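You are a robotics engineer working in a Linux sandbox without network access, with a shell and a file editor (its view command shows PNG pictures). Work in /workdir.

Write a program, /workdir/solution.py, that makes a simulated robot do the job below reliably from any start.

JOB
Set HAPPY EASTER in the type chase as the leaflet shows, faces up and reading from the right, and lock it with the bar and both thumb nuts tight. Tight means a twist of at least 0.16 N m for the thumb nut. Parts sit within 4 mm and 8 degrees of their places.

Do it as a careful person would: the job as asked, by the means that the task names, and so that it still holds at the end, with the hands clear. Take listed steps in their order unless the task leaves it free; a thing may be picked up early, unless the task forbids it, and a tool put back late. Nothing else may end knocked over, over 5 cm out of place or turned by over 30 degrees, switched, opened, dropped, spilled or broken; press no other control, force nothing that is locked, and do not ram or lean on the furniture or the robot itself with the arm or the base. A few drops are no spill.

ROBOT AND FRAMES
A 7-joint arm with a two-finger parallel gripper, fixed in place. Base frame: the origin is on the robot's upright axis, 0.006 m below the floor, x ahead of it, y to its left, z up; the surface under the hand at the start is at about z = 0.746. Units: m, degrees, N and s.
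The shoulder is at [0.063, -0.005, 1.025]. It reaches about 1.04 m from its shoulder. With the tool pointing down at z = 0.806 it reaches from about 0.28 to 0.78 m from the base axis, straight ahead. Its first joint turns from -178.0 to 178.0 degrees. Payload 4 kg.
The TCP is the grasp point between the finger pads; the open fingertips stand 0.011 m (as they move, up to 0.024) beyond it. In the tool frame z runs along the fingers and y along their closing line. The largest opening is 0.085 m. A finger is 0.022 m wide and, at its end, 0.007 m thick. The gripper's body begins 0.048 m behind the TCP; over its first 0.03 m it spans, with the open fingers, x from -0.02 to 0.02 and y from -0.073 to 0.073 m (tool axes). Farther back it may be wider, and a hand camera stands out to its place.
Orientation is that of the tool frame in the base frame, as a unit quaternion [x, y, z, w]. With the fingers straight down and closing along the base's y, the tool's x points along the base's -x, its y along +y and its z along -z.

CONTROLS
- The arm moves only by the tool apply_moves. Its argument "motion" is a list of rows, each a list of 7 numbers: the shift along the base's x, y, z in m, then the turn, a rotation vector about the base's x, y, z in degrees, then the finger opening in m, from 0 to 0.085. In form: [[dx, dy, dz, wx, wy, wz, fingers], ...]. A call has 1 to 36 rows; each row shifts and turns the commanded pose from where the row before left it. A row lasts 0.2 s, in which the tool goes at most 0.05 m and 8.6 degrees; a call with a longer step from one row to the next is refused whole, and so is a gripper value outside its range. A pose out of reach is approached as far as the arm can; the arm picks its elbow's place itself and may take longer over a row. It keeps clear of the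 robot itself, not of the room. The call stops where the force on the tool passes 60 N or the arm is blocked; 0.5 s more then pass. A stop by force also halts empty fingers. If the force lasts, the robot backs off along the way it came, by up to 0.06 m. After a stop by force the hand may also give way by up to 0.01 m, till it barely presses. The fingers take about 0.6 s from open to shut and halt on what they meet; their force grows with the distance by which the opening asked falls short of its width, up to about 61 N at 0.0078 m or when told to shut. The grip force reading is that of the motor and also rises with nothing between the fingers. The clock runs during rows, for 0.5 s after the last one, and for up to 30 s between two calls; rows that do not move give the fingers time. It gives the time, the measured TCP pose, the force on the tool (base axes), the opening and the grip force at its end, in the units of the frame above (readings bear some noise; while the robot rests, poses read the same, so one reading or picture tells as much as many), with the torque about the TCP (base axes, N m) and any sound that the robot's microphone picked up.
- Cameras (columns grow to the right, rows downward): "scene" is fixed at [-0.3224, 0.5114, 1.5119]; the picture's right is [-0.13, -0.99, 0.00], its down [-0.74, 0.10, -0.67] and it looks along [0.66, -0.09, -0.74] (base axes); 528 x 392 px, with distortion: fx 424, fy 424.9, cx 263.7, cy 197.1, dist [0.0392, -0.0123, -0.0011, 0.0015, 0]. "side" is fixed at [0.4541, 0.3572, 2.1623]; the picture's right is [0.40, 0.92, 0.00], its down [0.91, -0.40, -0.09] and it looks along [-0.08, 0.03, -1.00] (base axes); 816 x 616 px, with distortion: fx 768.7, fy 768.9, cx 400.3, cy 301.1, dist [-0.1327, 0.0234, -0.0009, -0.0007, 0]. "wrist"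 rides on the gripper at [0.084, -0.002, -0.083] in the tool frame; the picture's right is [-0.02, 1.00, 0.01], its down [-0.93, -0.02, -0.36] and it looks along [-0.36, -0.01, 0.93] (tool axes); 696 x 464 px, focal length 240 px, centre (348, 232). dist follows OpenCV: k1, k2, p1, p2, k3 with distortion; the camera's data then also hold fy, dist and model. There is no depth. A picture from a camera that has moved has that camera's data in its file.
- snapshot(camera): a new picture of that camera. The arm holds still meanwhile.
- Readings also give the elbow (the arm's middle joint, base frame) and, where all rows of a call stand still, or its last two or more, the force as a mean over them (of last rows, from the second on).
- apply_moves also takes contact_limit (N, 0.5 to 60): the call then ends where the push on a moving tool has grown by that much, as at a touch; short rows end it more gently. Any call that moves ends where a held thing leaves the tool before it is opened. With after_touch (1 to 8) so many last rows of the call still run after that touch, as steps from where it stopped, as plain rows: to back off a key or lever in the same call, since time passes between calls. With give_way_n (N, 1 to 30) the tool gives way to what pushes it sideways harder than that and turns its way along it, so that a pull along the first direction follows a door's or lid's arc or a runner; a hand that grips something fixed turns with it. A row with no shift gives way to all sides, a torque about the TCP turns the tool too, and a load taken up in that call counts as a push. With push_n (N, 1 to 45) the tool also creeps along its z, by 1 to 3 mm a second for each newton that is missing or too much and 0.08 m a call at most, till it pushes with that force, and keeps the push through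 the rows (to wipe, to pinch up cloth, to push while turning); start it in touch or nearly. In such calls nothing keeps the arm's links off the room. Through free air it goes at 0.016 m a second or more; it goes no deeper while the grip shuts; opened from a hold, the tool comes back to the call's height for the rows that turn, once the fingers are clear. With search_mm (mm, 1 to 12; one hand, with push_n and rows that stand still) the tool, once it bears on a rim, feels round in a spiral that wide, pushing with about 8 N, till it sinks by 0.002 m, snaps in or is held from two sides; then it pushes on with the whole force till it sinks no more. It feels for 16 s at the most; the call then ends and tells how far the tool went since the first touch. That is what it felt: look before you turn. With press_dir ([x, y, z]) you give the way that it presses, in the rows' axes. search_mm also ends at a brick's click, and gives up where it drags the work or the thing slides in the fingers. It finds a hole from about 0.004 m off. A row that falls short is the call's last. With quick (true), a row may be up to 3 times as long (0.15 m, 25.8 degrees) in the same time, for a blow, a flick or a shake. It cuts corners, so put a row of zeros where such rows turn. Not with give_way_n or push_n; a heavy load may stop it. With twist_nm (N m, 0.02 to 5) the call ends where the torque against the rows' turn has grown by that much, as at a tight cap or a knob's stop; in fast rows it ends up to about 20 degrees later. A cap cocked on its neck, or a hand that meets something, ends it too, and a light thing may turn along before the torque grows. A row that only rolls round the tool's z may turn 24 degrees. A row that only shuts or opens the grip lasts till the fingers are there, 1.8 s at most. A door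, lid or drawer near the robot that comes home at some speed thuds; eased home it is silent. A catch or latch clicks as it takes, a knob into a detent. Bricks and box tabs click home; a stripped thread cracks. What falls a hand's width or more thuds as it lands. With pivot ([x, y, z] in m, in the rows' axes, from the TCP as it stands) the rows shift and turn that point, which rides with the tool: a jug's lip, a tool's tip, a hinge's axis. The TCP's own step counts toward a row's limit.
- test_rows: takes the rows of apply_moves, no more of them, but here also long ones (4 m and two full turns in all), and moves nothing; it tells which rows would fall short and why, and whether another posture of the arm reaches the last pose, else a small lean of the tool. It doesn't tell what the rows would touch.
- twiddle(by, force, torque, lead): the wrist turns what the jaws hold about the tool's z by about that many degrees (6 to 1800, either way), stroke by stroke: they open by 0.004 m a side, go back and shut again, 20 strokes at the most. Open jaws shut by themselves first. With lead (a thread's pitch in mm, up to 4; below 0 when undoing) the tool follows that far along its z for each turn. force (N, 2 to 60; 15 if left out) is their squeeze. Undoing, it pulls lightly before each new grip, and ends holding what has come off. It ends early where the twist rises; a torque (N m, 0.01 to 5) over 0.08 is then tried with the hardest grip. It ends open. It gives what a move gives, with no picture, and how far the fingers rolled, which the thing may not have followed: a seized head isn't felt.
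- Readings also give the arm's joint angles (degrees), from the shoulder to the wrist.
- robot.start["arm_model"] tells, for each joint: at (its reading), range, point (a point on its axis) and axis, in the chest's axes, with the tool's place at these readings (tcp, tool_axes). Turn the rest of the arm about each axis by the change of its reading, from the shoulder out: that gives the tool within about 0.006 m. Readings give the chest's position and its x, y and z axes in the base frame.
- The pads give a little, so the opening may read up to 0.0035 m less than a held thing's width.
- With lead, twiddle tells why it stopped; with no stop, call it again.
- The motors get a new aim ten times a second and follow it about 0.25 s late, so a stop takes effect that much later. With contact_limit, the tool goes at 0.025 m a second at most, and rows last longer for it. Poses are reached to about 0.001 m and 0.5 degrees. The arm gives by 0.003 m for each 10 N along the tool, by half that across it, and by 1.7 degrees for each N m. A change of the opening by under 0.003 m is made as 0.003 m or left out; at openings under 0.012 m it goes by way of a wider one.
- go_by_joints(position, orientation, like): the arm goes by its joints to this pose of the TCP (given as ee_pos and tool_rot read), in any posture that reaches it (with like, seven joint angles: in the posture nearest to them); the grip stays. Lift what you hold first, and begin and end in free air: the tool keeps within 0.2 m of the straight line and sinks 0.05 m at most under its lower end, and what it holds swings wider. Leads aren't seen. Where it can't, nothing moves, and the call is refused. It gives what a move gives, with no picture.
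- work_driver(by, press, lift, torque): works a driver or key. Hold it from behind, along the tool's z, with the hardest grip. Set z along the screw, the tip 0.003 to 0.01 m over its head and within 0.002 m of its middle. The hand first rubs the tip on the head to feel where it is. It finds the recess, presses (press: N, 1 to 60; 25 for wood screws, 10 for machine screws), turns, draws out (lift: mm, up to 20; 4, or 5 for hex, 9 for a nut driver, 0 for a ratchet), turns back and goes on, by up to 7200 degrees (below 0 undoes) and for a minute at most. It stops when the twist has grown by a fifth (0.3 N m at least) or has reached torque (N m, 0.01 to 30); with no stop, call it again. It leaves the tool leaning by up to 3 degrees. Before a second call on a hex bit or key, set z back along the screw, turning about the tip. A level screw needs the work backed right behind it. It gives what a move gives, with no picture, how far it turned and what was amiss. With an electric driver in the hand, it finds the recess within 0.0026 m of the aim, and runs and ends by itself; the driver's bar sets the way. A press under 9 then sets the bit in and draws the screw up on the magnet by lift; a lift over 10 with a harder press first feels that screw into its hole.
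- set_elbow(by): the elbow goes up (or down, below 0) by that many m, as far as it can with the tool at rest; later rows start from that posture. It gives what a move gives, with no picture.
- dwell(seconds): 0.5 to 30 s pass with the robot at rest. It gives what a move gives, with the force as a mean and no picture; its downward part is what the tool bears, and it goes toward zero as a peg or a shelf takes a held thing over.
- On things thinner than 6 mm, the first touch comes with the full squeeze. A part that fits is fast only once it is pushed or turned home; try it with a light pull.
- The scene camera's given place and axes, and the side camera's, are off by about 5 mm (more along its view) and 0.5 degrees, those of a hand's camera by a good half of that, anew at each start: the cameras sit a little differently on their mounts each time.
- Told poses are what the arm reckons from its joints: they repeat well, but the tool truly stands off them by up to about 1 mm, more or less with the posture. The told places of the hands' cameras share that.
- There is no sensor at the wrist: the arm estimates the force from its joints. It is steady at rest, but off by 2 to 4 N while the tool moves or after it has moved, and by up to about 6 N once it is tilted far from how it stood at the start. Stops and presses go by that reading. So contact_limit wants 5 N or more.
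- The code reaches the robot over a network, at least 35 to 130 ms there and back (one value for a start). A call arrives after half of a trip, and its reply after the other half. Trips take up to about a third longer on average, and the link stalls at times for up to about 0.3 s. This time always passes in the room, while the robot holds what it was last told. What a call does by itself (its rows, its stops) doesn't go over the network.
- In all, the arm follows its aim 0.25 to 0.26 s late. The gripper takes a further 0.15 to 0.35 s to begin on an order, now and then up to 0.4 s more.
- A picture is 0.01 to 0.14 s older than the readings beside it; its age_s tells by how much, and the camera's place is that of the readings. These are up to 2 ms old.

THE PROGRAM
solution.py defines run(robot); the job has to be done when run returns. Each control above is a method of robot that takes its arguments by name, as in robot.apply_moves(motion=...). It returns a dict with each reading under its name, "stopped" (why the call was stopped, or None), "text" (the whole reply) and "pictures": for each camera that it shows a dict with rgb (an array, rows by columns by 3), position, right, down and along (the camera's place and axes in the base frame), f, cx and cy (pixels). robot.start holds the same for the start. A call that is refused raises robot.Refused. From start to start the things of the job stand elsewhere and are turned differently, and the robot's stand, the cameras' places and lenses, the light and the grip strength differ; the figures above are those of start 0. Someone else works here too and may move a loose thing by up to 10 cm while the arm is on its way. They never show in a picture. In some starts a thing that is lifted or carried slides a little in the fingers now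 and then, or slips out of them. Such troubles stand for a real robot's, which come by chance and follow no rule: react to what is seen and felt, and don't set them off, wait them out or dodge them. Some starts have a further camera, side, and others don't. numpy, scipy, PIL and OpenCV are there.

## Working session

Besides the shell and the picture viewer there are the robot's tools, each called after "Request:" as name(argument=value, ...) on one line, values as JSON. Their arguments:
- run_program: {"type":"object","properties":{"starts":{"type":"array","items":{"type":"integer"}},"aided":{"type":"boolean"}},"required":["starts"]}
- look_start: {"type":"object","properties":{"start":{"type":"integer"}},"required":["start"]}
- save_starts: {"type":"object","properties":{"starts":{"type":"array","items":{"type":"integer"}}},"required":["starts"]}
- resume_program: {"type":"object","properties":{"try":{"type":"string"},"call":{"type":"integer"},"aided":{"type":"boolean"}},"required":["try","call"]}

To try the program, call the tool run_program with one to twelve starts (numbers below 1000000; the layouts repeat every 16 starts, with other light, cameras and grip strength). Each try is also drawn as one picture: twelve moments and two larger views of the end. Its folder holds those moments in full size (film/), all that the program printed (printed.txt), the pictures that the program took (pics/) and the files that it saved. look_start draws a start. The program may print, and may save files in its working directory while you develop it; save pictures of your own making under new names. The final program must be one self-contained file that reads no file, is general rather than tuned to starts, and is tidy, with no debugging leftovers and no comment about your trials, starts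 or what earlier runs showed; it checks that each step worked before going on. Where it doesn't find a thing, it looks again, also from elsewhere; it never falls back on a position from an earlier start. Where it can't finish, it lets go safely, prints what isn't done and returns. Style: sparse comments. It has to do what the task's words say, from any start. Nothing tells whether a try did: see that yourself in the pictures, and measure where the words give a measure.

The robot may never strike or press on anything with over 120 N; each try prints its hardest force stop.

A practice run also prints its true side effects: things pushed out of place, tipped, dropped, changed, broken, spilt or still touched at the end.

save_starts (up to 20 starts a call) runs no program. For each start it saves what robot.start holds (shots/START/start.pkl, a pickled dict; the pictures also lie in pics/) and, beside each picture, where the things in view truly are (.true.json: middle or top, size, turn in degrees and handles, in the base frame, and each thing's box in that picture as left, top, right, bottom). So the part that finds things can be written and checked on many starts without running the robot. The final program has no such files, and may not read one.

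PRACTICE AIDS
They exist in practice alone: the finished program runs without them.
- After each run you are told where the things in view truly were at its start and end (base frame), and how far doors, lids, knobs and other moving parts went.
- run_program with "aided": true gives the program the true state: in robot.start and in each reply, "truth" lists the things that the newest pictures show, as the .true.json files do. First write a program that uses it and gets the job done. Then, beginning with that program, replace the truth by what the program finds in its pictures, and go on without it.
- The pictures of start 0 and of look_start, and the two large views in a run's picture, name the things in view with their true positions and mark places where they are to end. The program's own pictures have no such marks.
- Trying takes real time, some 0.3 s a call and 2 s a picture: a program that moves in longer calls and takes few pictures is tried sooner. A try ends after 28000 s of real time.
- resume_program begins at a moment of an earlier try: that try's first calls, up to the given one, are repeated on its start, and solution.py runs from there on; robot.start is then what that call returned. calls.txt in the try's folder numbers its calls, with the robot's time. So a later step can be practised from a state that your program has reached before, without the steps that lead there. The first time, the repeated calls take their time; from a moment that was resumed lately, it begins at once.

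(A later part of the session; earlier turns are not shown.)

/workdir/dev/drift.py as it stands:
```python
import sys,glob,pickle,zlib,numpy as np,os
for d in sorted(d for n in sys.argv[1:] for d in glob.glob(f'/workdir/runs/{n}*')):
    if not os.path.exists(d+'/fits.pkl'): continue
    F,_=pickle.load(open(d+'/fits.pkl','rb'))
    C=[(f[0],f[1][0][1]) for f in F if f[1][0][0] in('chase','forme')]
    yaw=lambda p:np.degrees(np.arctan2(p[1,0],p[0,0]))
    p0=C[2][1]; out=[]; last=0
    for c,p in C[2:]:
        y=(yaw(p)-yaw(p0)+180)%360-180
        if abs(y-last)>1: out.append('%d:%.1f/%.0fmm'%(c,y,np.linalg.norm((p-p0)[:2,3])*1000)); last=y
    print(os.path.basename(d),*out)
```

View /workdir/runs/038_start5012/film.png

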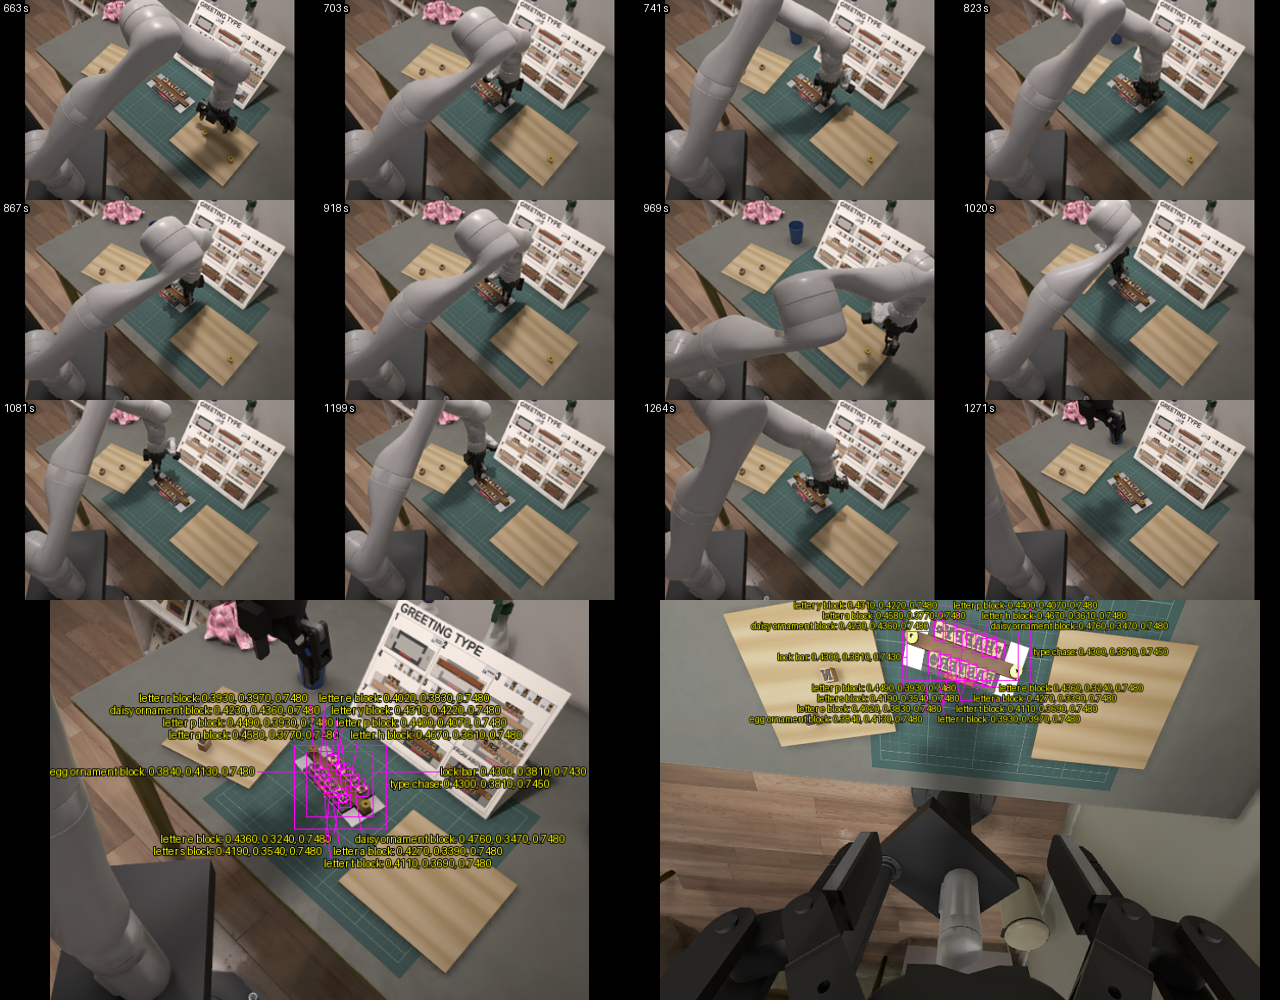

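```bash
cd /workdir && grep -n "L[0-9-]" runs/038_start5012/log.txt | cut -c1-1200 | tail -4; cat dev/an.sh
```

```text
14:[202]   NUT total 2238 sweep 312 depth 8.0 idle -0.065 312:-13(h4.5) L-19 312:-5(h3.8) L0 312:-18(h2.8) L-1 312:-2(h2.1) L2 312:-12(h1.3) L-4 78:-7(h1.0) 12:-3(h1.0) 12:-7(h1.0) 12:-2(h0.9) 12:-3(h0.9) 12:-8(h0.9) 12:-9(h0.8) 12:-6(h0.8) 12:-5(h0.8) 12:-4(h0.7) 12:-4(h0.7) 12:12(h0.7) 1 -11 -11 -9 -1 -3 12:-1(h0.6) 12:-13(h0.6) 12:-4(h0.5) 12:-10(h0.5) 12:1(h0.5) 12:5(h0.4) 12:-7(h0.4) 4:-13(h0.4) L1 12:-10(h0.6) 12:0(h0.6) 12:-3(h0.5) 12:-9(h0.5) 12:5(h0.5) 12:-2(h0.4) 12:-15(h0.4) 12:-9(h0.4) 12:-13(h0.3) 12:-1(h0.3) 12:-11(h0.3) 12:-17(h0.2) 12:-6(h0.2) 12:-5(h0.2) 12:-11(h0.1) 12:-5(h0.1) 12:-5(h0.1) 12:-14(h0.0) 12:-11(h0.0) 12:-10(h-0.0) 12:-21(h-0.1) 12:-19(h-0.1) 12:-5(h-0.1) 12:-6(h-0.2) 12:-9(h-0.2) 12:-7(h-0.2) L0 12:-17(h-0.3) 12:5(h-0.3) 4S:-1(h-0.3) -19 8 24 14 -18 -11 4S:2(h-0.4) 31 5 19 28 28 44 L58
41:[406]   NUT total 2230 sweep 312 depth 8.0 idle -0.07 312:-1(h4.4) L4 312:-7(h3.7) L0 312:-10(h2.8) L-4 312:-9(h2.1) L14 312:-7(h1.2) L7 30:-8(h1.3) 78:-14(h1.1) 12:-5(h1.1) 12:-10(h1.0) 12:-7(h1.0) 12:1(h1.0) 12:-9(h0.9) 12:-7(h0.9) 12:-19(h0.9) 12:-7(h0.8) 12:-9(h0.8) 12:-4(h0.8) 12:0(h0.7) 12:-7(h0.7) 12:-7(h0.7) 12:-10(h0.6) 12:-3(h0.6) 12:-9(h0.6) 12:-12(h0.5) L2 12:-21(h0.5) 12:-6(h0.5) 12:-4(h0.4) 12:-11(h0.4) 12:-5(h0.4) 12:-3(h0.3) 12:-7(h0.3) 12:-4(h0.3) 12:-17(h0.2) 12:-4(h0.2) 12:-16(h0.2) 12:-1(h0.1) 12:-16(h0.1) 12:1(h0.1) 12:-4(h0.0) 12:-11(h0.0) 12:-13(h-0.0) 12:-8(h-0.1) 12:-10(h-0.1) 12:-13(h-0.1) 12:-5(h-0.2) 12:-6(h-0.2) 12:-14(h-0.2) 12:-4(h-0.3) 12:-11(h-0.3) 12:-12(h-0.3) L-13 12:6(h-0.3) 12:4(h-0.3) 6S:-20(h-0.3) 23 25 22 17 33 28 21 D1.1 20 D1.1 L37
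#!/bin/bash
# anomalies of a run
cd /workdir
for d in runs/$1_start*; do echo "== $(basename $d) $(grep NUT $d/log.txt | sed -E 's/.*total ([0-9]+) sweep ([0-9]+).* (\S+)$/[\1 \2 \3]/' | tr '\n' ' ')"; grep -E '!!|overview t|False $|take (block|B|N)|Error' $d/log.txt | grep -v -E 'advance|look_at.*no place to look|in_place bar' | sed -E 's/  +/ /g; s/ yaw 0.0 tilt 0.0\) s0.00/)/; s/grip\([^)]*\) //' | cut -c1-120 | uniq | tail -${2:-8}; done
```

Request:
run_program(starts=[70000,70006,70015,70001,70003,70004])

```text
start 70000: the program ran to its end; ended at 1751 s after 1101 calls; force stops 0; side effects: none; picture: runs/039_start70000/film.png
truly, at the start (base frame, m): type chase middle [0.435, 0.503, 0.76], turned -102.0 degrees; daisy ornament block middle [0.255, 0.823, 0.758], turned -58.0 degrees; letter h block middle [0.304, 0.679, 0.766], turned 99.0 degrees; letter a block middle [0.575, 0.123, 0.766], turned 1.0 degrees; letter p block middle [0.522, 0.217, 0.766], turned 17.0 degrees; letter p block middle [0.129, 0.695, 0.766], turned 30.0 degrees; letter y block middle [0.297, 0.563, 0.766], turned -39.0 degrees; daisy ornament block middle [0.652, 0.426, 0.758], turned -43.0 degrees; letter e block middle [0.341, 0.763, 0.758], turned 29.0 degrees; letter a block middle [0.7, 0.347, 0.758], turned -65.0 degrees; letter s block middle [0.022, 0.643, 0.758], turned 115.0 degrees; letter t block middle [0.419, 0.186, 0.758], turned -70.0 degrees; letter e block middle [0.214, 0.589, 0.766], turned 31.0 degrees; letter r block middle [0.456, 0.153, 0.758], turned 32.0 degrees; egg ornament block middle [0.359, 0.72, 0.758], turned 111.0 degrees; lock bar middle [0.605, 0.324, 0.76], turned 128.0 degrees
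truly, at the end (base frame, m): type chase middle [0.435, 0.503, 0.76], turned -102.0 degrees; daisy ornament block middle [0.472, 0.553, 0.763], turned 78.0 degrees; letter h block middle [0.451, 0.459, 0.763], turned -102.0 degrees; letter a block middle [0.456, 0.479, 0.763], turned -102.0 degrees; letter p block middle [0.46, 0.499, 0.763], turned -102.0 degrees; letter p block middle [0.464, 0.517, 0.763], turned -102.0 degrees; letter y block middle [0.468, 0.536, 0.763], turned -102.0 degrees; daisy ornament block middle [0.448, 0.441, 0.763], turned -102.0 degrees; letter e block middle [0.414, 0.525, 0.763], turned -102.0 degrees; letter a block middle [0.402, 0.471, 0.763], turned -102.0 degrees; letter s block middle [0.406, 0.489, 0.763], turned -102.0 degrees; letter t block middle [0.41, 0.507, 0.763], turned -102.0 degrees; letter e block middle [0.399, 0.452, 0.763], turned -102.0 degrees; letter r block middle [0.418, 0.544, 0.763], turned -102.0 degrees; egg ornament block middle [0.422, 0.563, 0.763], turned -102.0 degrees; lock bar middle [0.435, 0.503, 0.757], turned 78.0 degrees
HAPPY EASTER is set and both nuts are tight.

start 70006: the program ran to its end; ended at 1978 s after 1055 calls; force stops 0; side effects: none; picture: runs/039_start70006/film.png
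truly, at the start (base frame, m): type chase middle [0.342, 0.381, 0.762], turned 44.0 degrees; daisy ornament block middle [0.203, 0.421, 0.756], turned 101.0 degrees; letter h block middle [0.4, 0.104, 0.76], turned 49.0 degrees; letter a block middle [0.01, 0.648, 0.758], turned -134.0 degrees; letter p block middle [0.232, 0.506, 0.768], turned 33.0 degrees; letter p block middle [0.694, 0.262, 0.76], turned 100.0 degrees; letter y block middle [0.562, 0.124, 0.768], turned -12.0 degrees; daisy ornament block middle [0.349, 0.156, 0.76], turned -142.0 degrees; letter e block middle [0.247, 0.627, 0.76], turned 165.0 degrees; letter a block middle [0.473, 0.212, 0.768], turned 85.0 degrees; letter s block middle [0.015, 0.433, 0.76], turned -137.0 degrees; letter t block middle [0.143, 0.449, 0.768], turned 57.0 degrees; letter e block middle [0.176, 0.706, 0.76], turned 41.0 degrees; letter r block middle [0.569, 0.382, 0.76], turned -146.0 degrees; egg ornament block middle [0.008, 0.583, 0.768], turned 102.0 degrees; lock bar middle [0.604, 0.26, 0.762], turned -53.0 degrees
truly, at the end (base frame, m): type chase middle [0.329, 0.365, 0.762], turned 45.0 degrees; daisy ornament block middle [0.353, 0.423, 0.765], turned 45.0 degrees; letter h block middle [0.34, 0.41, 0.765], turned -135.0 degrees; letter a block middle [0.374, 0.373, 0.765], turned 45.0 degrees; letter p block middle [0.311, 0.382, 0.765], turned 45.0 degrees; letter p block middle [0.298, 0.369, 0.765], turned 45.0 degrees; letter y block middle [0.284, 0.356, 0.765], turned 45.0 degrees; daisy ornament block middle [0.271, 0.343, 0.765], turned 45.0 degrees; letter e block middle [0.387, 0.387, 0.765], turned 45.0 degrees; letter a block middle [0.325, 0.395, 0.765], turned 45.0 degrees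; letter s block middle [0.36, 0.36, 0.765], turned 45.0 degrees; letter t block middle [0.347, 0.348, 0.765], turned 45.0 degrees; letter e block middle [0.335, 0.335, 0.765], turned 45.0 degrees; letter r block middle [0.321, 0.322, 0.765], turned 45.0 degrees; egg ornament block middle [0.307, 0.309, 0.765], turned 45.0 degrees; lock bar middle [0.329, 0.365, 0.759], turned 45.0 degrees
HAPPY EASTER is set and both nuts are tight.

start 70015: the program ran to its end; ended at 1472 s after 991 calls; force stops 0; side effects: none; picture: runs/039_start70015/film.png
truly, at the start (base frame, m): type chase middle [0.361, 0.358, 0.746], turned -97.0 degrees; daisy ornament block middle [0.239, 0.618, 0.74], turned 88.0 degrees; letter h block middle [0.668, 0.05, 0.744], turned 86.0 degrees; letter a block middle [0.113, 0.394, 0.744], turned -41.0 degrees; letter p block middle [0.33, 0.583, 0.744], turned 116.0 degrees; letter p block middle [0.141, 0.456, 0.752], turned -89.0 degrees; letter y block middle [0.02, 0.424, 0.744], turned 72.0 degrees; daisy ornament block middle [0.422, 0.122, 0.744], turned -49.0 degrees; letter e block middle [0.261, 0.649, 0.744], turned -41.0 degrees; letter a block middle [0.481, 0.036, 0.744], turned 143.0 degrees; letter s block middle [0.114, 0.643, 0.752], turned -124.0 degrees; letter t block middle [0.49, 0.175, 0.752], turned 11.0 degrees; letter e block middle [0.519, 0.094, 0.752], turned -6.0 degrees; letter r block middle [0.442, 0.084, 0.744], turned -93.0 degrees; egg ornament block middle [0.125, 0.605, 0.752], turned 32.0 degrees; lock bar middle [0.661, 0.27, 0.744], turned -167.0 degrees
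truly, at the end (base frame, m): type chase middle [0.359, 0.354, 0.746], turned -105.0 degrees; daisy ornament block middle [0.396, 0.401, 0.749], turned 75.0 degrees; letter h block middle [0.373, 0.311, 0.749], turned 75.0 degrees; letter a block middle [0.378, 0.33, 0.749], turned -105.0 degrees; letter p block middle [0.382, 0.349, 0.749], turned -105.0 degrees; letter p block middle [0.387, 0.366, 0.749], turned -105.0 degrees; letter y block middle [0.392, 0.383, 0.749], turned -105.0 degrees; daisy ornament block middle [0.369, 0.294, 0.749], turned -105.0 degrees; letter e block middle [0.34, 0.376, 0.749], turned -104.0 degrees; letter a block middle [0.327, 0.325, 0.749], turned -105.0 degrees; letter s block middle [0.332, 0.342, 0.749], turned -105.0 degrees; letter t block middle [0.336, 0.359, 0.749], turned -105.0 degrees; letter e block middle [0.322, 0.307, 0.749], turned -105.0 degrees; letter r block middle [0.344, 0.393, 0.749], turned -104.0 degrees; egg ornament block middle [0.35, 0.411, 0.749], turned -104.0 degrees; lock bar middle [0.36, 0.354, 0.743], turned 75.0 degrees
HAPPY EASTER is set and both nuts are tight.

start 70001: the program ran to its end; ended at 1448 s after 848 calls; force stops 0; side effects: none; picture: runs/039_start70001/film.png
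truly, at the start (base frame, m): type chase middle [0.326, 0.437, 0.763], turned -119.0 degrees; daisy ornament block middle [0.264, 0.644, 0.769], turned -170.0 degrees; letter h block middle [0.36, 0.295, 0.761], turned 125.0 degrees; letter a block middle [0.112, 0.708, 0.769], turned 106.0 degrees; letter p block middle [0.551, 0.16, 0.769], turned -42.0 degrees; letter p block middle [0.337, 0.253, 0.761], turned -162.0 degrees; letter y block middle [0.25, 0.583, 0.761], turned -139.0 degrees; daisy ornament block middle [0.543, 0.453, 0.761], turned 176.0 degrees; letter e block middle [0.273, 0.707, 0.761], turned -94.0 degrees; letter a block middle [0.442, 0.38, 0.761], turned -116.0 degrees; letter s block middle [-0.025, 0.657, 0.769], turned 23.0 degrees; letter t block middle [0.134, 0.553, 0.769], turned -122.0 degrees; letter e block middle [0.188, 0.72, 0.769], turned 96.0 degrees; letter r block middle [0.529, 0.098, 0.761], turned -72.0 degrees; egg ornament block middle [0.063, 0.526, 0.761], turned 139.0 degrees; lock bar middle [0.585, 0.301, 0.763], turned 124.0 degrees
truly, at the end (base frame, m): type chase middle [0.326, 0.437, 0.763], turned -119.0 degrees; daisy ornament block middle [0.321, 0.377, 0.766], turned -119.0 degrees; letter h block middle [0.329, 0.392, 0.766], turned 61.0 degrees; letter a block middle [0.288, 0.417, 0.766], turned -119.0 degrees; letter p block middle [0.356, 0.442, 0.766], turned -119.0 degrees; letter p block middle [0.348, 0.427, 0.766], turned -119.0 degrees; letter y block middle [0.365, 0.458, 0.766], turned -119.0 degrees; daisy ornament block middle [0.374, 0.473, 0.766], turned -118.0 degrees; letter e block middle [0.279, 0.401, 0.766], turned -119.0 degrees; letter a block middle [0.339, 0.41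, 0.766], turned -119.0 degrees; letter s block middle [0.297, 0.433, 0.766], turned -119.0 degrees; letter t block middle [0.305, 0.448, 0.766], turned -119.0 degrees; letter e block middle [0.314, 0.463, 0.766], turned -119.0 degrees; letter r block middle [0.322, 0.479, 0.766], turned -119.0 degrees; egg ornament block middle [0.331, 0.497, 0.766], turned -119.0 degrees; lock bar middle [0.326, 0.437, 0.76], turned 61.0 degrees
HAPPY EASTER is set and both nuts are tight.

start 70003: the program ran to its end; ended at 1532 s after 913 calls; force stops 0; side effects: none; picture: runs/039_start70003/film.png
truly, at the start (base frame, m): type chase middle [0.371, 0.375, 0.754], turned -103.0 degrees; daisy ornament block middle [0.309, 0.624, 0.752], turned 58.0 degrees; letter h block middle [0.653, 0.205, 0.752], turned 61.0 degrees; letter a block middle [0.189, 0.432, 0.756], turned 15.0 degrees; letter p block middle [0.053, 0.605, 0.759], turned -41.0 degrees; letter p block middle [0.569, 0.25, 0.759], turned 100.0 degrees; letter y block middle [0.506, 0.087, 0.759], turned -156.0 degrees; daisy ornament block middle [0.418, 0.193, 0.759], turned 153.0 degrees; letter e block middle [-0.007, 0.521, 0.752], turned -42.0 degrees; letter a block middle [0.612, 0.29, 0.752], turned 72.0 degrees; letter s block middle [0.234, 0.715, 0.752], turned -32.0 degrees; letter t block middle [0.492, 0.028, 0.759], turned -153.0 degrees; letter e block middle [0.157, 0.4, 0.752], turned -77.0 degrees; letter r block middle [0.224, 0.493, 0.759], turned -51.0 degrees; egg ornament block middle [0.329, 0.576, 0.752], turned -79.0 degrees; lock bar middle [0.524, 0.208, 0.754], turned 142.0 degrees
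truly, at the end (base frame, m): type chase middle [0.372, 0.374, 0.754], turned -105.0 degrees; daisy ornament block middle [0.409, 0.421, 0.757], turned -106.0 degrees; letter h block middle [0.384, 0.331, 0.757], turned -105.0 degrees; letter a block middle [0.39, 0.35, 0.757], turned -105.0 degrees; letter p block middle [0.4, 0.386, 0.757], turned -105.0 degrees; letter p block middle [0.395, 0.368, 0.757], turned -106.0 degrees; letter y block middle [0.405, 0.404, 0.757], turned -105.0 degrees; daisy ornament block middle [0.38, 0.314, 0.757], turned 75.0 degrees; letter e block middle [0.353, 0.396, 0.757], turned -105.0 degrees; letter a block middle [0.338, 0.345, 0.757], turned -105.0 degrees; letter s block middle [0.343, 0.362, 0.757], turned -105.0 degrees; letter t block middle [0.348, 0.379, 0.757], turned -105.0 degrees; letter e block middle [0.333, 0.327, 0.757], turned -105.0 degrees; letter r block middle [0.357, 0.414, 0.757], turned -105.0 degrees; egg ornament block middle [0.363, 0.432, 0.757], turned -105.0 degrees; lock bar middle [0.372, 0.373, 0.751], turned 75.0 degrees
HAPPY EASTER is set and both nuts are tight.

start 70004: the program ran to its end; ended at 1722 s after 927 calls; force stops 0; side effects: ty nut1 is still touched; picture: runs/039_start70004/film.png
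truly, at the start (base frame, m): type chase middle [0.434, 0.377, 0.745], turned -52.0 degrees; daisy ornament block middle [0.08, 0.437, 0.743], turned 59.0 degrees; letter h block middle [0.259, 0.554, 0.751], turned 166.0 degrees; letter a block middle [0.483, 0.193, 0.751], turned -125.0 degrees; letter p block middle [0.247, 0.719, 0.743], turned 9.0 degrees; letter p block middle [0.224, 0.459, 0.751], turned -168.0 degrees; letter y block middle [0.339, 0.474, 0.743], turned 46.0 degrees; daisy ornament block middle [0.601, -0.006, 0.751], turned -19.0 degrees; letter e block middle [0.097, 0.542, 0.751], turned -178.0 degrees; letter a block middle [0.403, 0.072, 0.743], turned 140.0 degrees; letter s block middle [0.283, 0.417, 0.743], turned 122.0 degrees; letter t block middle [0.353, 0.13, 0.743], turned 113.0 degrees; letter e block middle [0.156, 0.657, 0.751], turned -65.0 degrees; letter r block middle [0.692, 0.207, 0.743], turned 34.0 degrees; egg ornament block middle [0.505, 0.137, 0.751], turned -147.0 degrees; lock bar middle [0.632, 0.151, 0.745], turned 135.0 degrees
truly, at the end (base frame, m): type chase middle [0.434, 0.377, 0.745], turned -52.0 degrees; daisy ornament block middle [0.484, 0.35, 0.748], turned -52.0 degrees; letter h block middle [0.474, 0.363, 0.748], turned -52.0 degrees; letter a block middle [0.463, 0.378, 0.748], turned -52.0 degrees; letter p block middle [0.441, 0.405, 0.748], turned -52.0 degrees; letter p block middle [0.452, 0.392, 0.748], turned -52.0 degrees; letter y block middle [0.431, 0.419, 0.748], turned -52.0 degrees; daisy ornament block middle [0.421, 0.432, 0.748], turned -52.0 degrees; letter e block middle [0.407, 0.376, 0.748], turned -52.0 degrees; letter a block middle [0.438, 0.336, 0.748],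 turned -52.0 degrees; letter s block middle [0.427, 0.35, 0.748], turned -52.0 degrees; letter t block middle [0.417, 0.363, 0.748], turned -52.0 degrees; letter e block middle [0.448, 0.322, 0.748], turned -52.0 degrees; letter r block middle [0.396, 0.389, 0.748], turned -52.0 degrees; egg ornament block middle [0.385, 0.405, 0.748], turned -52.0 degrees; lock bar middle [0.434, 0.378, 0.743], turned -52.0 degrees
Stopped: nut: there is no way to take it and set it down. Not done: nut.
```

```bash
cd /workdir; dev/an.sh 039 12; python3 dev/drift.py 039
```

```text
== 039_start70000 [2075 312 L36] [2084 144 L55] 
[409] take block(699.0 347.0 746.2 yaw 24.8 tilt 0.0) s0.96 t=789
[415] !! take block(699.0 347.0 746.2 yaw 24.8 tilt 0.0) s0.96 it slid in the fingers
[419] !! set_down [ 61 478 777 -61 14 -26] it slid in the fingers
[422] !! set_down [ 61 479 774 -61 3 -6] it slid in the fingers
== 039_start70001 [2071 312 L42] [2060 312 L38] 
== 039_start70003 [2556 312 L38] [2549 312 L71] 
[330] !! put_in T(1.6 -24.4 0.0) stopped in row 5: the held thing left the tool; the commanded pose is now the measured 
[331] !! recover it slipped out of the fingers
[355] take block(502.3 102.0 771.7 yaw -4.3 tilt 180.0) s0.78 t=606
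[378] take block(265.9 422.2 763.7 yaw -130.1 tilt 180.0) s0.95 t=674
[403] !! take T(494.5 373.6 752.4 yaw 29.1 tilt 90.0) s0.91 it slid in the fingers
== 039_start70004 [2204 312 L39] 
[914] !! recover there is no way to take it and set it down
[915] !! recover there is no way to take it and set it down
[916] !! recover there is no way to take it and set it down
[917] !! recover there is no way to take it and set it down
[918] !! recover there is no way to take it and set it down
[919] !! recover there is no way to take it and set it down
[920] !! recover there is no way to take it and set it down
[921] !! recover there is no way to take it and set it down
[921] !! install nut(-92.8 0.0 11.1) nut: there is no way to take it and set it down
[922] !! recover there is no way to take it and set it down
[923] !! recover there is no way to take it and set it down
[924] !! recover there is no way to take it and set it down
== 039_start70006 [2485 312 L62] [2486 312 L54] 
[181] !! lower [ 53 473 784 -9 -1 0] 0.004097 it does not go down into its place
[490] take block(20.1 641.9 758.4 yaw -31.9 tilt 90.0) s0.81 t=1021
[650] !! take nut(495.0 127.2 755.0 yaw -149.1 tilt 0.0) s0.76 it is not where it was
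== 039_start70015 [1931 312 L58] [1914 312 L41] 
[364] !! take R(442.9 90.7 734.0 yaw -94.3 tilt 14.3) s0.77 it slid in the fingers
039_start70000
039_start70001
039_start70003 166:-1.3/2mm 900:-2.7/0mm
039_start70004
039_start70006 237:-3.0/22mm 239:-1.5/22mm 268:-0.4/22mm 898:1.1/19mm
039_start70015 676:-6.2/10mm 978:-8.2/2mm
```

View /workdir/runs/039_start70004/film.png

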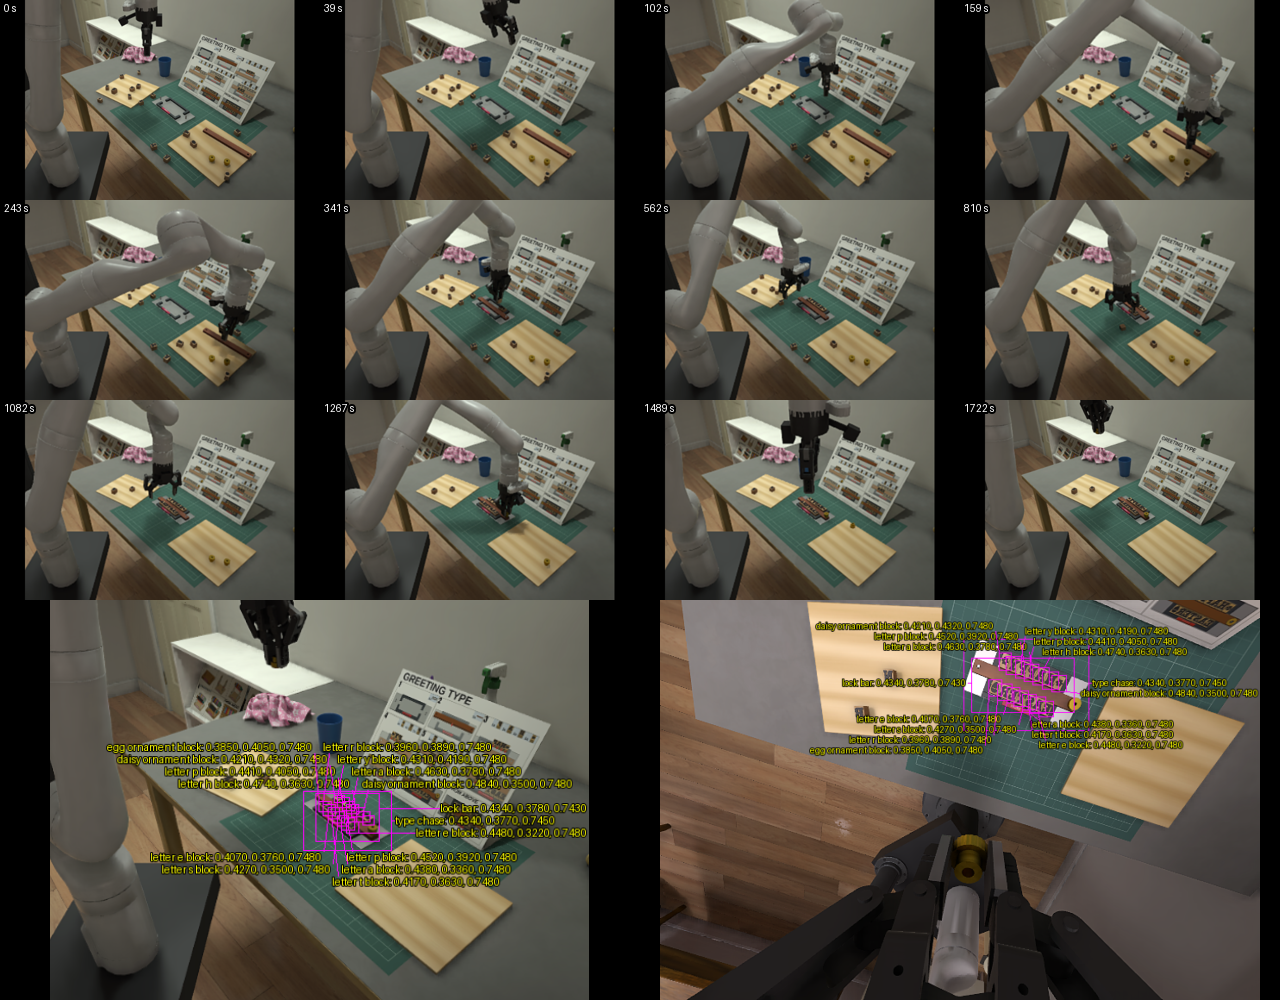

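```bash
cd /workdir && grep -n "NUT" runs/039_start70004/log.txt | cut -c1-50; awk '/NUT/{f=1;next} f' runs/039_start70004/log.txt | cut -c1-210 | head -120
```

```text
379:[736]   NUT total 2204 sweep 312 depth 3.0 idl
[738]     fit chase ok s0.66 [ 0.1  0.2 -0.2  0.   0.  -0.1]
[738]     fit nut ok s0.93 [-0.4  0.1 -0.1  0.1  0.4  0. ]
[738]   in_place nut(92.8 0.0 11.1 yaw 0.0 tilt 0.0) s0.00 -> True 
[738]   advance nut(92.8 0.0 11.1 yaw 0.0 tilt 0.0) s0.00 nut(563.0 65.1 740.2 yaw -0.0 tilt 0.0) s0.81 -> None True
[738] install nut(-92.8 0.0 11.1 yaw 0.0 tilt 0.0) s0.00 t=1357
[738]   recover  -> None [ 17  48 -30  87  28  52 113]
[738] take nut(613.2 49.2 740.5 yaw -134.8 tilt 0.0) s0.89 grip(c1 w21 r14 lean0) t=1357
[740]     fit nut ok s0.88 [-0.2  0.4 -0.   0.   0.   0. ]
[744]     held nut s0.90 [-0.   0.1 -0.  -0.   0.9 -0. ] w21.3
[744] put_in nut(-92.8 0.0 11.1 yaw 0.0 tilt 0.0) s0.00 t=1365
[745]    apply_moves [] row 6: the held thing left the tool [-0.3, 0.2, 0.6] 
[745] !! put_in nut(-92.8 0.0 11.1 yaw 0.0 tilt 0.0) s0.00 stopped in row 6: the held thing left the tool; the commanded pose is now the measured one
[746] !! recover  it slipped out of the fingers
[746]   recover  -> None [ 13  50 -29  81  28  55 117]
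[756] search [544 266 747] 0.22 t=1379
[768]   identify [598 244 747] True -> nut(598.6 246.6 758.8 yaw 0.8 tilt 180.0) s0.66 
[774] !! look_at [540 408 741] there is no place to look from
[778]   identify [536 406 747] False -> None 
[784] !! look_at [569 434 745] there is no place to look from
[786]   identify [574 428 747] False -> None 
[788]   identify [390 316 747] False -> None 
[790]   identify [608 432 747] False -> None 
[790]   take_stock [544 266 747] 0.22 -> None ({'nut': 1}, ['N', 'B'])
[790] overview  t=1477
[792]    go_by_joints [] None [1.0, -0.6, -1.4] 
[856] search [435 378 748] 0.9 t=1539
[857]    set_elbow ['by'] None [0.2, -0.4, -1.2] 
[863] !! look_at [934 196 747] there is no place to look from
[863] !! look_at [934 196 747] there is no place to look from
[863]   identify [934 196 747] True -> None 
[870]    set_elbow ['by'] None [-0.4, -0.1, 0.1] 
[876]   identify [596 246 747] True -> nut(598.6 246.6 731.0 yaw -0.0 tilt 0.0) s0.65 
[882] !! look_at [420 746 747] there is no place to look from
[882] !! look_at [420 746 747] there is no place to look from
[882] !! look_at [420 746 747] there is no place to look from
[882]   identify [420 746 747] True -> None 
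[886]   identify [922  74 747] False -> None 
[889]    set_elbow ['by'] None [0.0, 1.1, -1.0] 
[891]   identify [196 884 747] False -> None 
[895]   identify [416 708 747] False -> None 
[899]   identify [272 850 747] False -> None 
[903]   identify [608 432 747] False -> None 
[907]   identify [670 350 747] False -> None 
[907]   take_stock [435 378 748] 0.9 -> None ({'nut': 1}, ['N', 'B'])
[907] take nut(598.6 246.6 731.0 yaw -0.0 tilt 0.0) s0.65 grip(c3 w21 r14 lean0) t=1698
[909]     fit nut ok s0.73 [-0.7 -0.   0.   0.   0.  -0. ]
[913]     held nut s0.53 [ -4.2  -0.1  -8.1   0.  -36.3   0. ] w19.6
[913] !! take nut(598.6 246.6 731.0 yaw -0.0 tilt 0.0) s0.65 grip(c3 w21 r14 lean0) it slid in the fingers
[914]     held nut s0.67 [-7.9  0.1 -6.2 -0.  -7.9 -0. ] w19.6
[914] !! recover  there is no way to take it and set it down
[915]     held nut s0.69 [ 0.  -0.   0.  -0.   0.1 -0. ] w19.6
[915] !! recover  there is no way to take it and set it down
[916]     held nut s0.71 [ 0.  0.  0. -0.  0. -0.] w19.6
[916] !! recover  there is no way to take it and set it down
[917]     held nut s0.65 [ 0.1  0.   0.  -0.   0.2 -0. ] w19.6
[917] !! recover  there is no way to take it and set it down
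[918]     held nut s0.67 [-0.  -0.   0.   0.   0.2  0. ] w19.6
[918] !! recover  there is no way to take it and set it down
[919]     held nut s0.67 [ 0.  -0.   0.  -0.   0.1 -0. ] w19.6
[919] !! recover  there is no way to take it and set it down
[920]     held nut s0.69 [ 0.  -0.   0.  -0.   0.1 -0. ] w19.6
[920] !! recover  there is no way to take it and set it down
[921]     held nut s0.67 [ 0. -0.  0.  0.  0.  0.] w19.6
[921] !! recover  there is no way to take it and set it down
[921] !! install nut(-92.8 0.0 11.1 yaw 0.0 tilt 0.0) s0.00 nut: there is no way to take it and set it down
[922]     held nut s0.67 [-0.1 -0.   0.   0.   0.   0. ] w19.6
[922] !! recover  there is no way to take it and set it down
[923]     held nut s0.67 [ 0.1  0.   0.   0.  -0.   0. ] w19.6
[923] !! recover  there is no way to take it and set it down
[924]     held nut s0.67 [ 0.  0.  0. -0.  0. -0.] w19.6
[924] !! recover  there is no way to take it and set it down
[927]    go_by_joints [] None [-1.0, 0.3, -0.3] 
[927] real 1872.743 cpu 435.88
```

```bash
cd /workdir && cat src/85_plan.py; cat src/40_parts.py | sed -n 60,170p
```

```text
# ---------------------------------------------------------------- choosing grips: hand poses in a part's frame

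Grip = collections.namedtuple("Grip", "cost pose width room")
SQUEEZE = 9 * MM


def fingertips_at(frames, width):
    return frames @ DOWN @ shift(0, 0, -fingertip(width))


def lean(poses):
    return angle_between(poses[..., :3, 2], -Z)


def all_grips(part):
    """Ways to hold a part, in groups that share a width, rated by how much of the pads bears on it and where."""
    body, sides = part.box.copy(), [*turn(Z, range(0, 360, 90)), *turn(X, (90, -90))]
    if part.kind == "nut":
        body[0, 2], sides = NUT_NECK * MM * part.scale, turn(Z, bearing(part.pose[2]) + np.arange(0, 360, 45))
    pad = lattice(around(10, 2), [0], np.arange(1, 24, 2)) * MM
    angle, u, v = lattice(np.arange(-180, 180, 7.5), around(0.75, 0.25), around(0.8, 0.2)).T
    for side in sides:
        size = np.ptp(body, axis=0) if part.kind == "nut" else abs(np.ptp(body, axis=0) @ side[:3, :3])
        if size[1] > 0.06:
            continue
        tips = shift(u * size[0] / 2, 0, v * size[2] / 2) @ turn(Y, angle)
        poses = fingertips_at(shift(body.mean(0)) @ side @ tips, size[1])
        near = lean(part.pose @ poses) < 64
        points = apply(tips[near], pad)
        bears = np.all(abs(points) < size / [7 if part.kind == "nut" else 2, 2, 2], 2)
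        area = bears.sum(1) + 0.01
        off_centre = np.linalg.norm(np.sum(points * bears[..., None], 1), axis=1) / area
        costs = 8 * np.log(100 / area) + 0.3 * off_centre / MM
        yield [Grip(cost, pose, size[1], 0) for cost, pose in zip(costs[area > 9], poses[near][area > 9])]


def pinches(part):
    """Grips from straight above across the part's edges, for when its faces are out of reach."""
    offsets = lattice(around(12, 3), [0], range(-7, 10, 2)) * MM
    for way in turn(Z, range(0, 360, 10)):
        width = np.ptp(apply(part.pose, part.rim()) @ way[:3, 1])
        if width < 0.06:
            poses = inverse(part.pose) @ fingertips_at(shift(part.centre) @ way @ shift(offsets), width)
            yield [Grip((3 * abs(x) + 10 * z + 5 * width) / MM, pose, width, 0) for (x, _, z), pose in zip(offsets, poses)]


def usable(poses, heights, opening):
    fit = reachable(poses) & reachable(raised(poses, 0.035))
    fit[fit] = clearance(heights, poses[fit], hand_points(opening)) > 1.5 * MM
    return fit


def grips_at(pose, grips, heights, stance=None):
    """Those of some equally wide grips that have room at a part's pose, the handiest first."""
    if not grips:
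        return []
    hands = pose @ np.array([grip.pose for grip in grips])
    costs = lean(hands) / 5 + 40 * abs(hands[:, 2, 1]) + 150 * np.maximum(posture(hands)[0] - 0.68, 0)
    if stance is not None:
        costs += 0.2 * effort(stance, to_stance(hands))
    shut, narrow, wide = (usable(hands, heights, grips[0].width + room * MM) for room in (0, 7, 14))
    found = [grip._replace(cost=grip.cost + costs[i] + 5 * (not wide[i]), room=(14 if wide[i] else 7) * MM)
             for i, grip in enumerate(grips) if shut[i] and narrow[i]]
    return sorted(found, key=lambda grip: grip.cost)


def block_grips(block):
    """From front and back, above the bar, with the pads clear of the neighbour on the right."""
    return [Grip(abs(tilt) * 2 + back, fingertips_at(
        shift(block.size[0] / 2 - PAD - (1.5 + back + abs(tilt) / 8) * MM, 0, (BAR_TOP * block.scale + 2.5 + abs(tilt) / 10) * MM)
        @ turn(Y, tilt) @ turn(Z, side), block.size[1]), block.size[1], 0) for tilt, back, side in lattice((0, 8, -8), (0, 3), (0, 180))]


def stroke_for(nut, heights):
    """The grip on a seated nut from which the hand can turn it farthest clockwise, and how far that is."""
    options = []
    for tilt in (0, 6, -6, 12, -12):
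        yaws = bearing(nut.centre - ROOT) - bearing(nut.pose[:3, 0]) - around(156, 12)
        grips = fingertips_at(shift(0, 0, (NUT_NECK * nut.scale + 0.5) * MM) @ turn(Z, yaws) @ turn(Y, tilt), nut.size[1])
        runs = ndimage.find_objects(ndimage.label(usable(nut.pose @ grips, heights, nut.size[1] + SQUEEZE))[0])
        options += [(12 * (run.stop - run.start - 1), abs(tilt), grips[run.start]) for run, in runs]
    sweep, _, pose = max(options or [(0, 0, None)], key=lambda option: option[0] / (3 + option[1]))
    if sweep < 36:
        raise NoRoom("there is no room to turn the nut")
    return Grip(0, pose, nut.size[1], SQUEEZE), sweep


def seating_grips(part, heights):
    """Grips with which a part can be put where it is."""
    if part.kind == "nut":
        return [stroke_for(part, heights)[0]]
    grips = block_grips(part) if part.kind in FACES else [grip for grips in all_grips(part) for grip in grips if abs(grip.pose[1, 1]) > 0.9]
    grips = grips_at(part.pose, grips, heights)[:400]
    if not grips:
        raise NoRoom("there is no room to put it in")
    return grips


def same_ways(kind):
    """The turns that leave a part looking the same."""
    return range(0, 360, 15) if kind == "nut" else (0, 180) if kind in ("bar", "H", "daisy") else (0,)


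def plan_rest(part, grips, onward, heights, places, rooms):
    """One of some grips and a hand pose that sets the part on the mat, as far upright as one move gets it."""
    tipping = fingertips_at(shift(part.box.mean(0)) @ turn(Z, np.repeat(range(0, 360, 90), 2)) @ turn(Y, [32, -32] * 4), 0.024)
    spots = (shift(places)[:, None] @ turn(Z, range(0, 360, 20))).reshape(-1, 4, 4)
    crowding = np.repeat(0.3 / rooms + 20 * abs(np.linalg.norm(places[:, :2] - ROOT[:2], axis=1) - 0.5), 18)

    @functools.lru_cache(None)
    def resting(*up):
        rest = turning(np.array(up), Z) @ shift(-part.box.mean(0))
        rest = raised(rest, -apply(rest, part.rim())[:, 2].min())
        later = np.array([grip.pose for grip in onward[:4]]) if up[2] > 0.5 and onward else tipping
        stuck = ~usable((spots[:, None] @ rest @ later).reshape(-1, 4, 4), heights, 0.04).reshape(len(spots), -1).any(1)
        return rest, crowding + 25 * stuck + 45 * (1 - up[2])

    options = []
    for grip, quarter, short in itertools.product(grips, range(0, 360, 90), (0, 9, -9, 18, -18)):
        axis = grip.pose[:3, 1] * [1, 1, 0] if part.kind == "nut" else np.round(grip.pose[:3, 1])
        rest, costs = resting(*np.round(apply(turn(unit(axis), quarter), X if axis[2] else Z), 4))
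        release = rest @ about(part.box.mean(0), turn(axis, short))
        release = raised(release, 0.5 * MM - apply(release, part.rim())[:, 2].min()) @ grip.pose
        if lean(release) < 64 and apply(release, hand_points(0.032))[:, 2].min() > 1.5 * MM:
            options.append((costs + grip.cost + lean(release) / 5 + abs(short) / 2 + 1e4 * ~reachable(spots @ release), grip, release))
    costs = np.reshape([option[0] for option in options], (-1, len(spots)))
    for option, spot in zip(*np.unravel_index(np.argsort(costs, axis=None)[:4000], costs.shape)):
        _, grip, release = options[option]
        hand = spots[spot:spot + 1] @ release
        load = apply(inverse(grip.pose), surface(part.box, 6 * MM))
        if usable(hand, heights, grip.width + 14 * MM)[0] and clearance(heights, hand, load)[0] > -6 * MM:
            return grip, hand[0]
    raise NoRoom("there is no way to take it and set it down")
    x, y, z = np.array(SIZES[kind]) / [2, 2, 1]
    if kind == "chase":
        half = np.array([(WALL_X, WALL_Y), (WALL_X, 12.7), (76.5, 12.7), (76.5, 46.6)])
        wall = np.vstack([half, half[::-1] * [-1, 1]])
        return [Prism([rectangle(x, y)], -0.2, 0, step=4),
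                *(Prism([wall * side], 0, WALL_TOP, dark=True, step=3) for side in (1, -1))]
    if kind == "forme":
        rows = [rectangle(WALL_X - 0.7, DEPTH / 2) + (0, side * ROW_Y) for side in (1, -1)]
        return [*shape_of("chase"), *shape_of("bar"), *(Prism([row], WALL_TOP, SHOULDER, step=4) for row in rows)]
    if kind == "bar":
        holes = [circle(3.8, side * STUD_X, 12)[::-1] for side in (1, -1)]
        return [Prism([rectangle(x, y), *holes], 0, z, step=3)]
    if kind == "nut":
        bore = circle(3.25, 0, 12)[::-1]
        return [Prism([circle(x), bore], NUT_NECK, z), Prism([circle(7), bore], 0, NUT_NECK)]
    if kind == "block":
        return [Prism([rectangle(x, y)], 0, z)]
    return [Prism([rectangle(x, y)], 0, SHOULDER), Prism(face_loops(kind), SHOULDER, z, dark=True)]


class Part:
    def __init__(self, kind, pose, scale):
        self.kind, self.pose, self.scale = kind, pose, scale
        self.shape = shape_of(kind)
        self.size = np.array(SIZES[kind]) * MM * scale
        self.box = self.size * [[-0.5, -0.5, 0], [0.5, 0.5, 1]]
        self.share = 0.0

    @property
    def centre(self):
        return apply(self.pose, self.box.mean(0))

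    @property
    def tilt(self):
        return angle_between(self.pose[:3, 2], Z)

    def outline(self):
        return apply(self.pose, corners(self.box))

    def sides(self):
        return np.vstack([self.pose[:3, :3].T, -self.pose[:3, :3].T])

    def rim(self):
        """Points in the part's frame on which it can rest."""
        if self.kind != "nut":
            return corners(self.box)
        return np.vstack([vector(*prism.rim.T, z) for prism in self.shape for z in (prism.low, prism.high)]) * self.scale

    def boxes(self):
        if self.kind != "chase":
            return [self.box]
        quarter = (span((0, 116), (0, 48), (-1, 0)), span((0, 77), (WALL_Y, 47), (0, WALL_TOP)),
                   span((WALL_X, 77), (12, 47), (0, WALL_TOP)), span((STUD_X - 3, STUD_X + 3), (0, 3), (0, STUD_TOP)))
        return [box * signs * self.scale for box in quarter for signs in lattice((1, -1), (1, -1), [1])]

    def at(self, pose):
        return Part(self.kind, pose, self.scale)

    def turned(self, degrees):
        return self.at(self.pose @ turn(Z, degrees))

    def levelled(self):
        """This part tipped onto its nearest face."""
        slopes = self.pose[2, :3]
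        up = self.pose[:3, abs(slopes).argmax()] * np.sign(slopes[abs(slopes).argmax()])
        return self.at(about(self.centre, turning(up, Z)) @ self.pose)

    def facing_along(self, side):
        """This plain block with its axes renamed so that a given side is its face."""
        change = np.round(turning(Z, np.round(side @ self.pose[:3, :3])))
        size = abs(self.size @ change[:3, :3])
        block = Part("block", self.pose @ shift(self.box.mean(0)) @ change @ shift(-size * Z / 2), size / MM / SIZES["block"])
        block.share = self.share
        return block

    def fitted(self, views, spread, reaches=(5, 3, 2, 1.5), hidden_by=(), axes=np.eye(4)):
        """This part moved onto its edges; spread is the doubt in its shift (mm), turn (degrees) and size (%)."""
        def changed(state):
            scale = self.scale * (1 + state[6:].squeeze() / 100) if len(state) > 6 else self.scale
            step = (state[:6].reshape(2, 3) @ axes[:3, :3].T).ravel()
            return nudged(middle, step) @ shift(-self.box.mean(0) * scale / self.scale), scale

        def place(state, view):
            pose, scale = changed(state)
            return pose @ scaled(scale), view.pose

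        middle = self.pose @ shift(self.box.mean(0))
        sightings = [(self.shape, view, view.without(hidden_by, self), place) for view in views]
        state, share, count = fit_edges(sightings, spread, reaches)
        part = Part(self.kind, *changed(state))
        part.share = share * min(1, count / 25)
        return part

    def slid(self, views, offsets):
        """This part at the one of many shifts that puts it best on edges."""
        scores = np.mean([edge_scores(self.shape, self.pose @ scaled(self.scale), offsets, view) for view in views], 0)
        part = self.at(shift(offsets[scores.argmax()]) @ self.pose)
        part.share = scores.max()
        return part


def best_of(parts, count=1):
    return sorted(parts, key=lambda part: -part.share)[:count]
```

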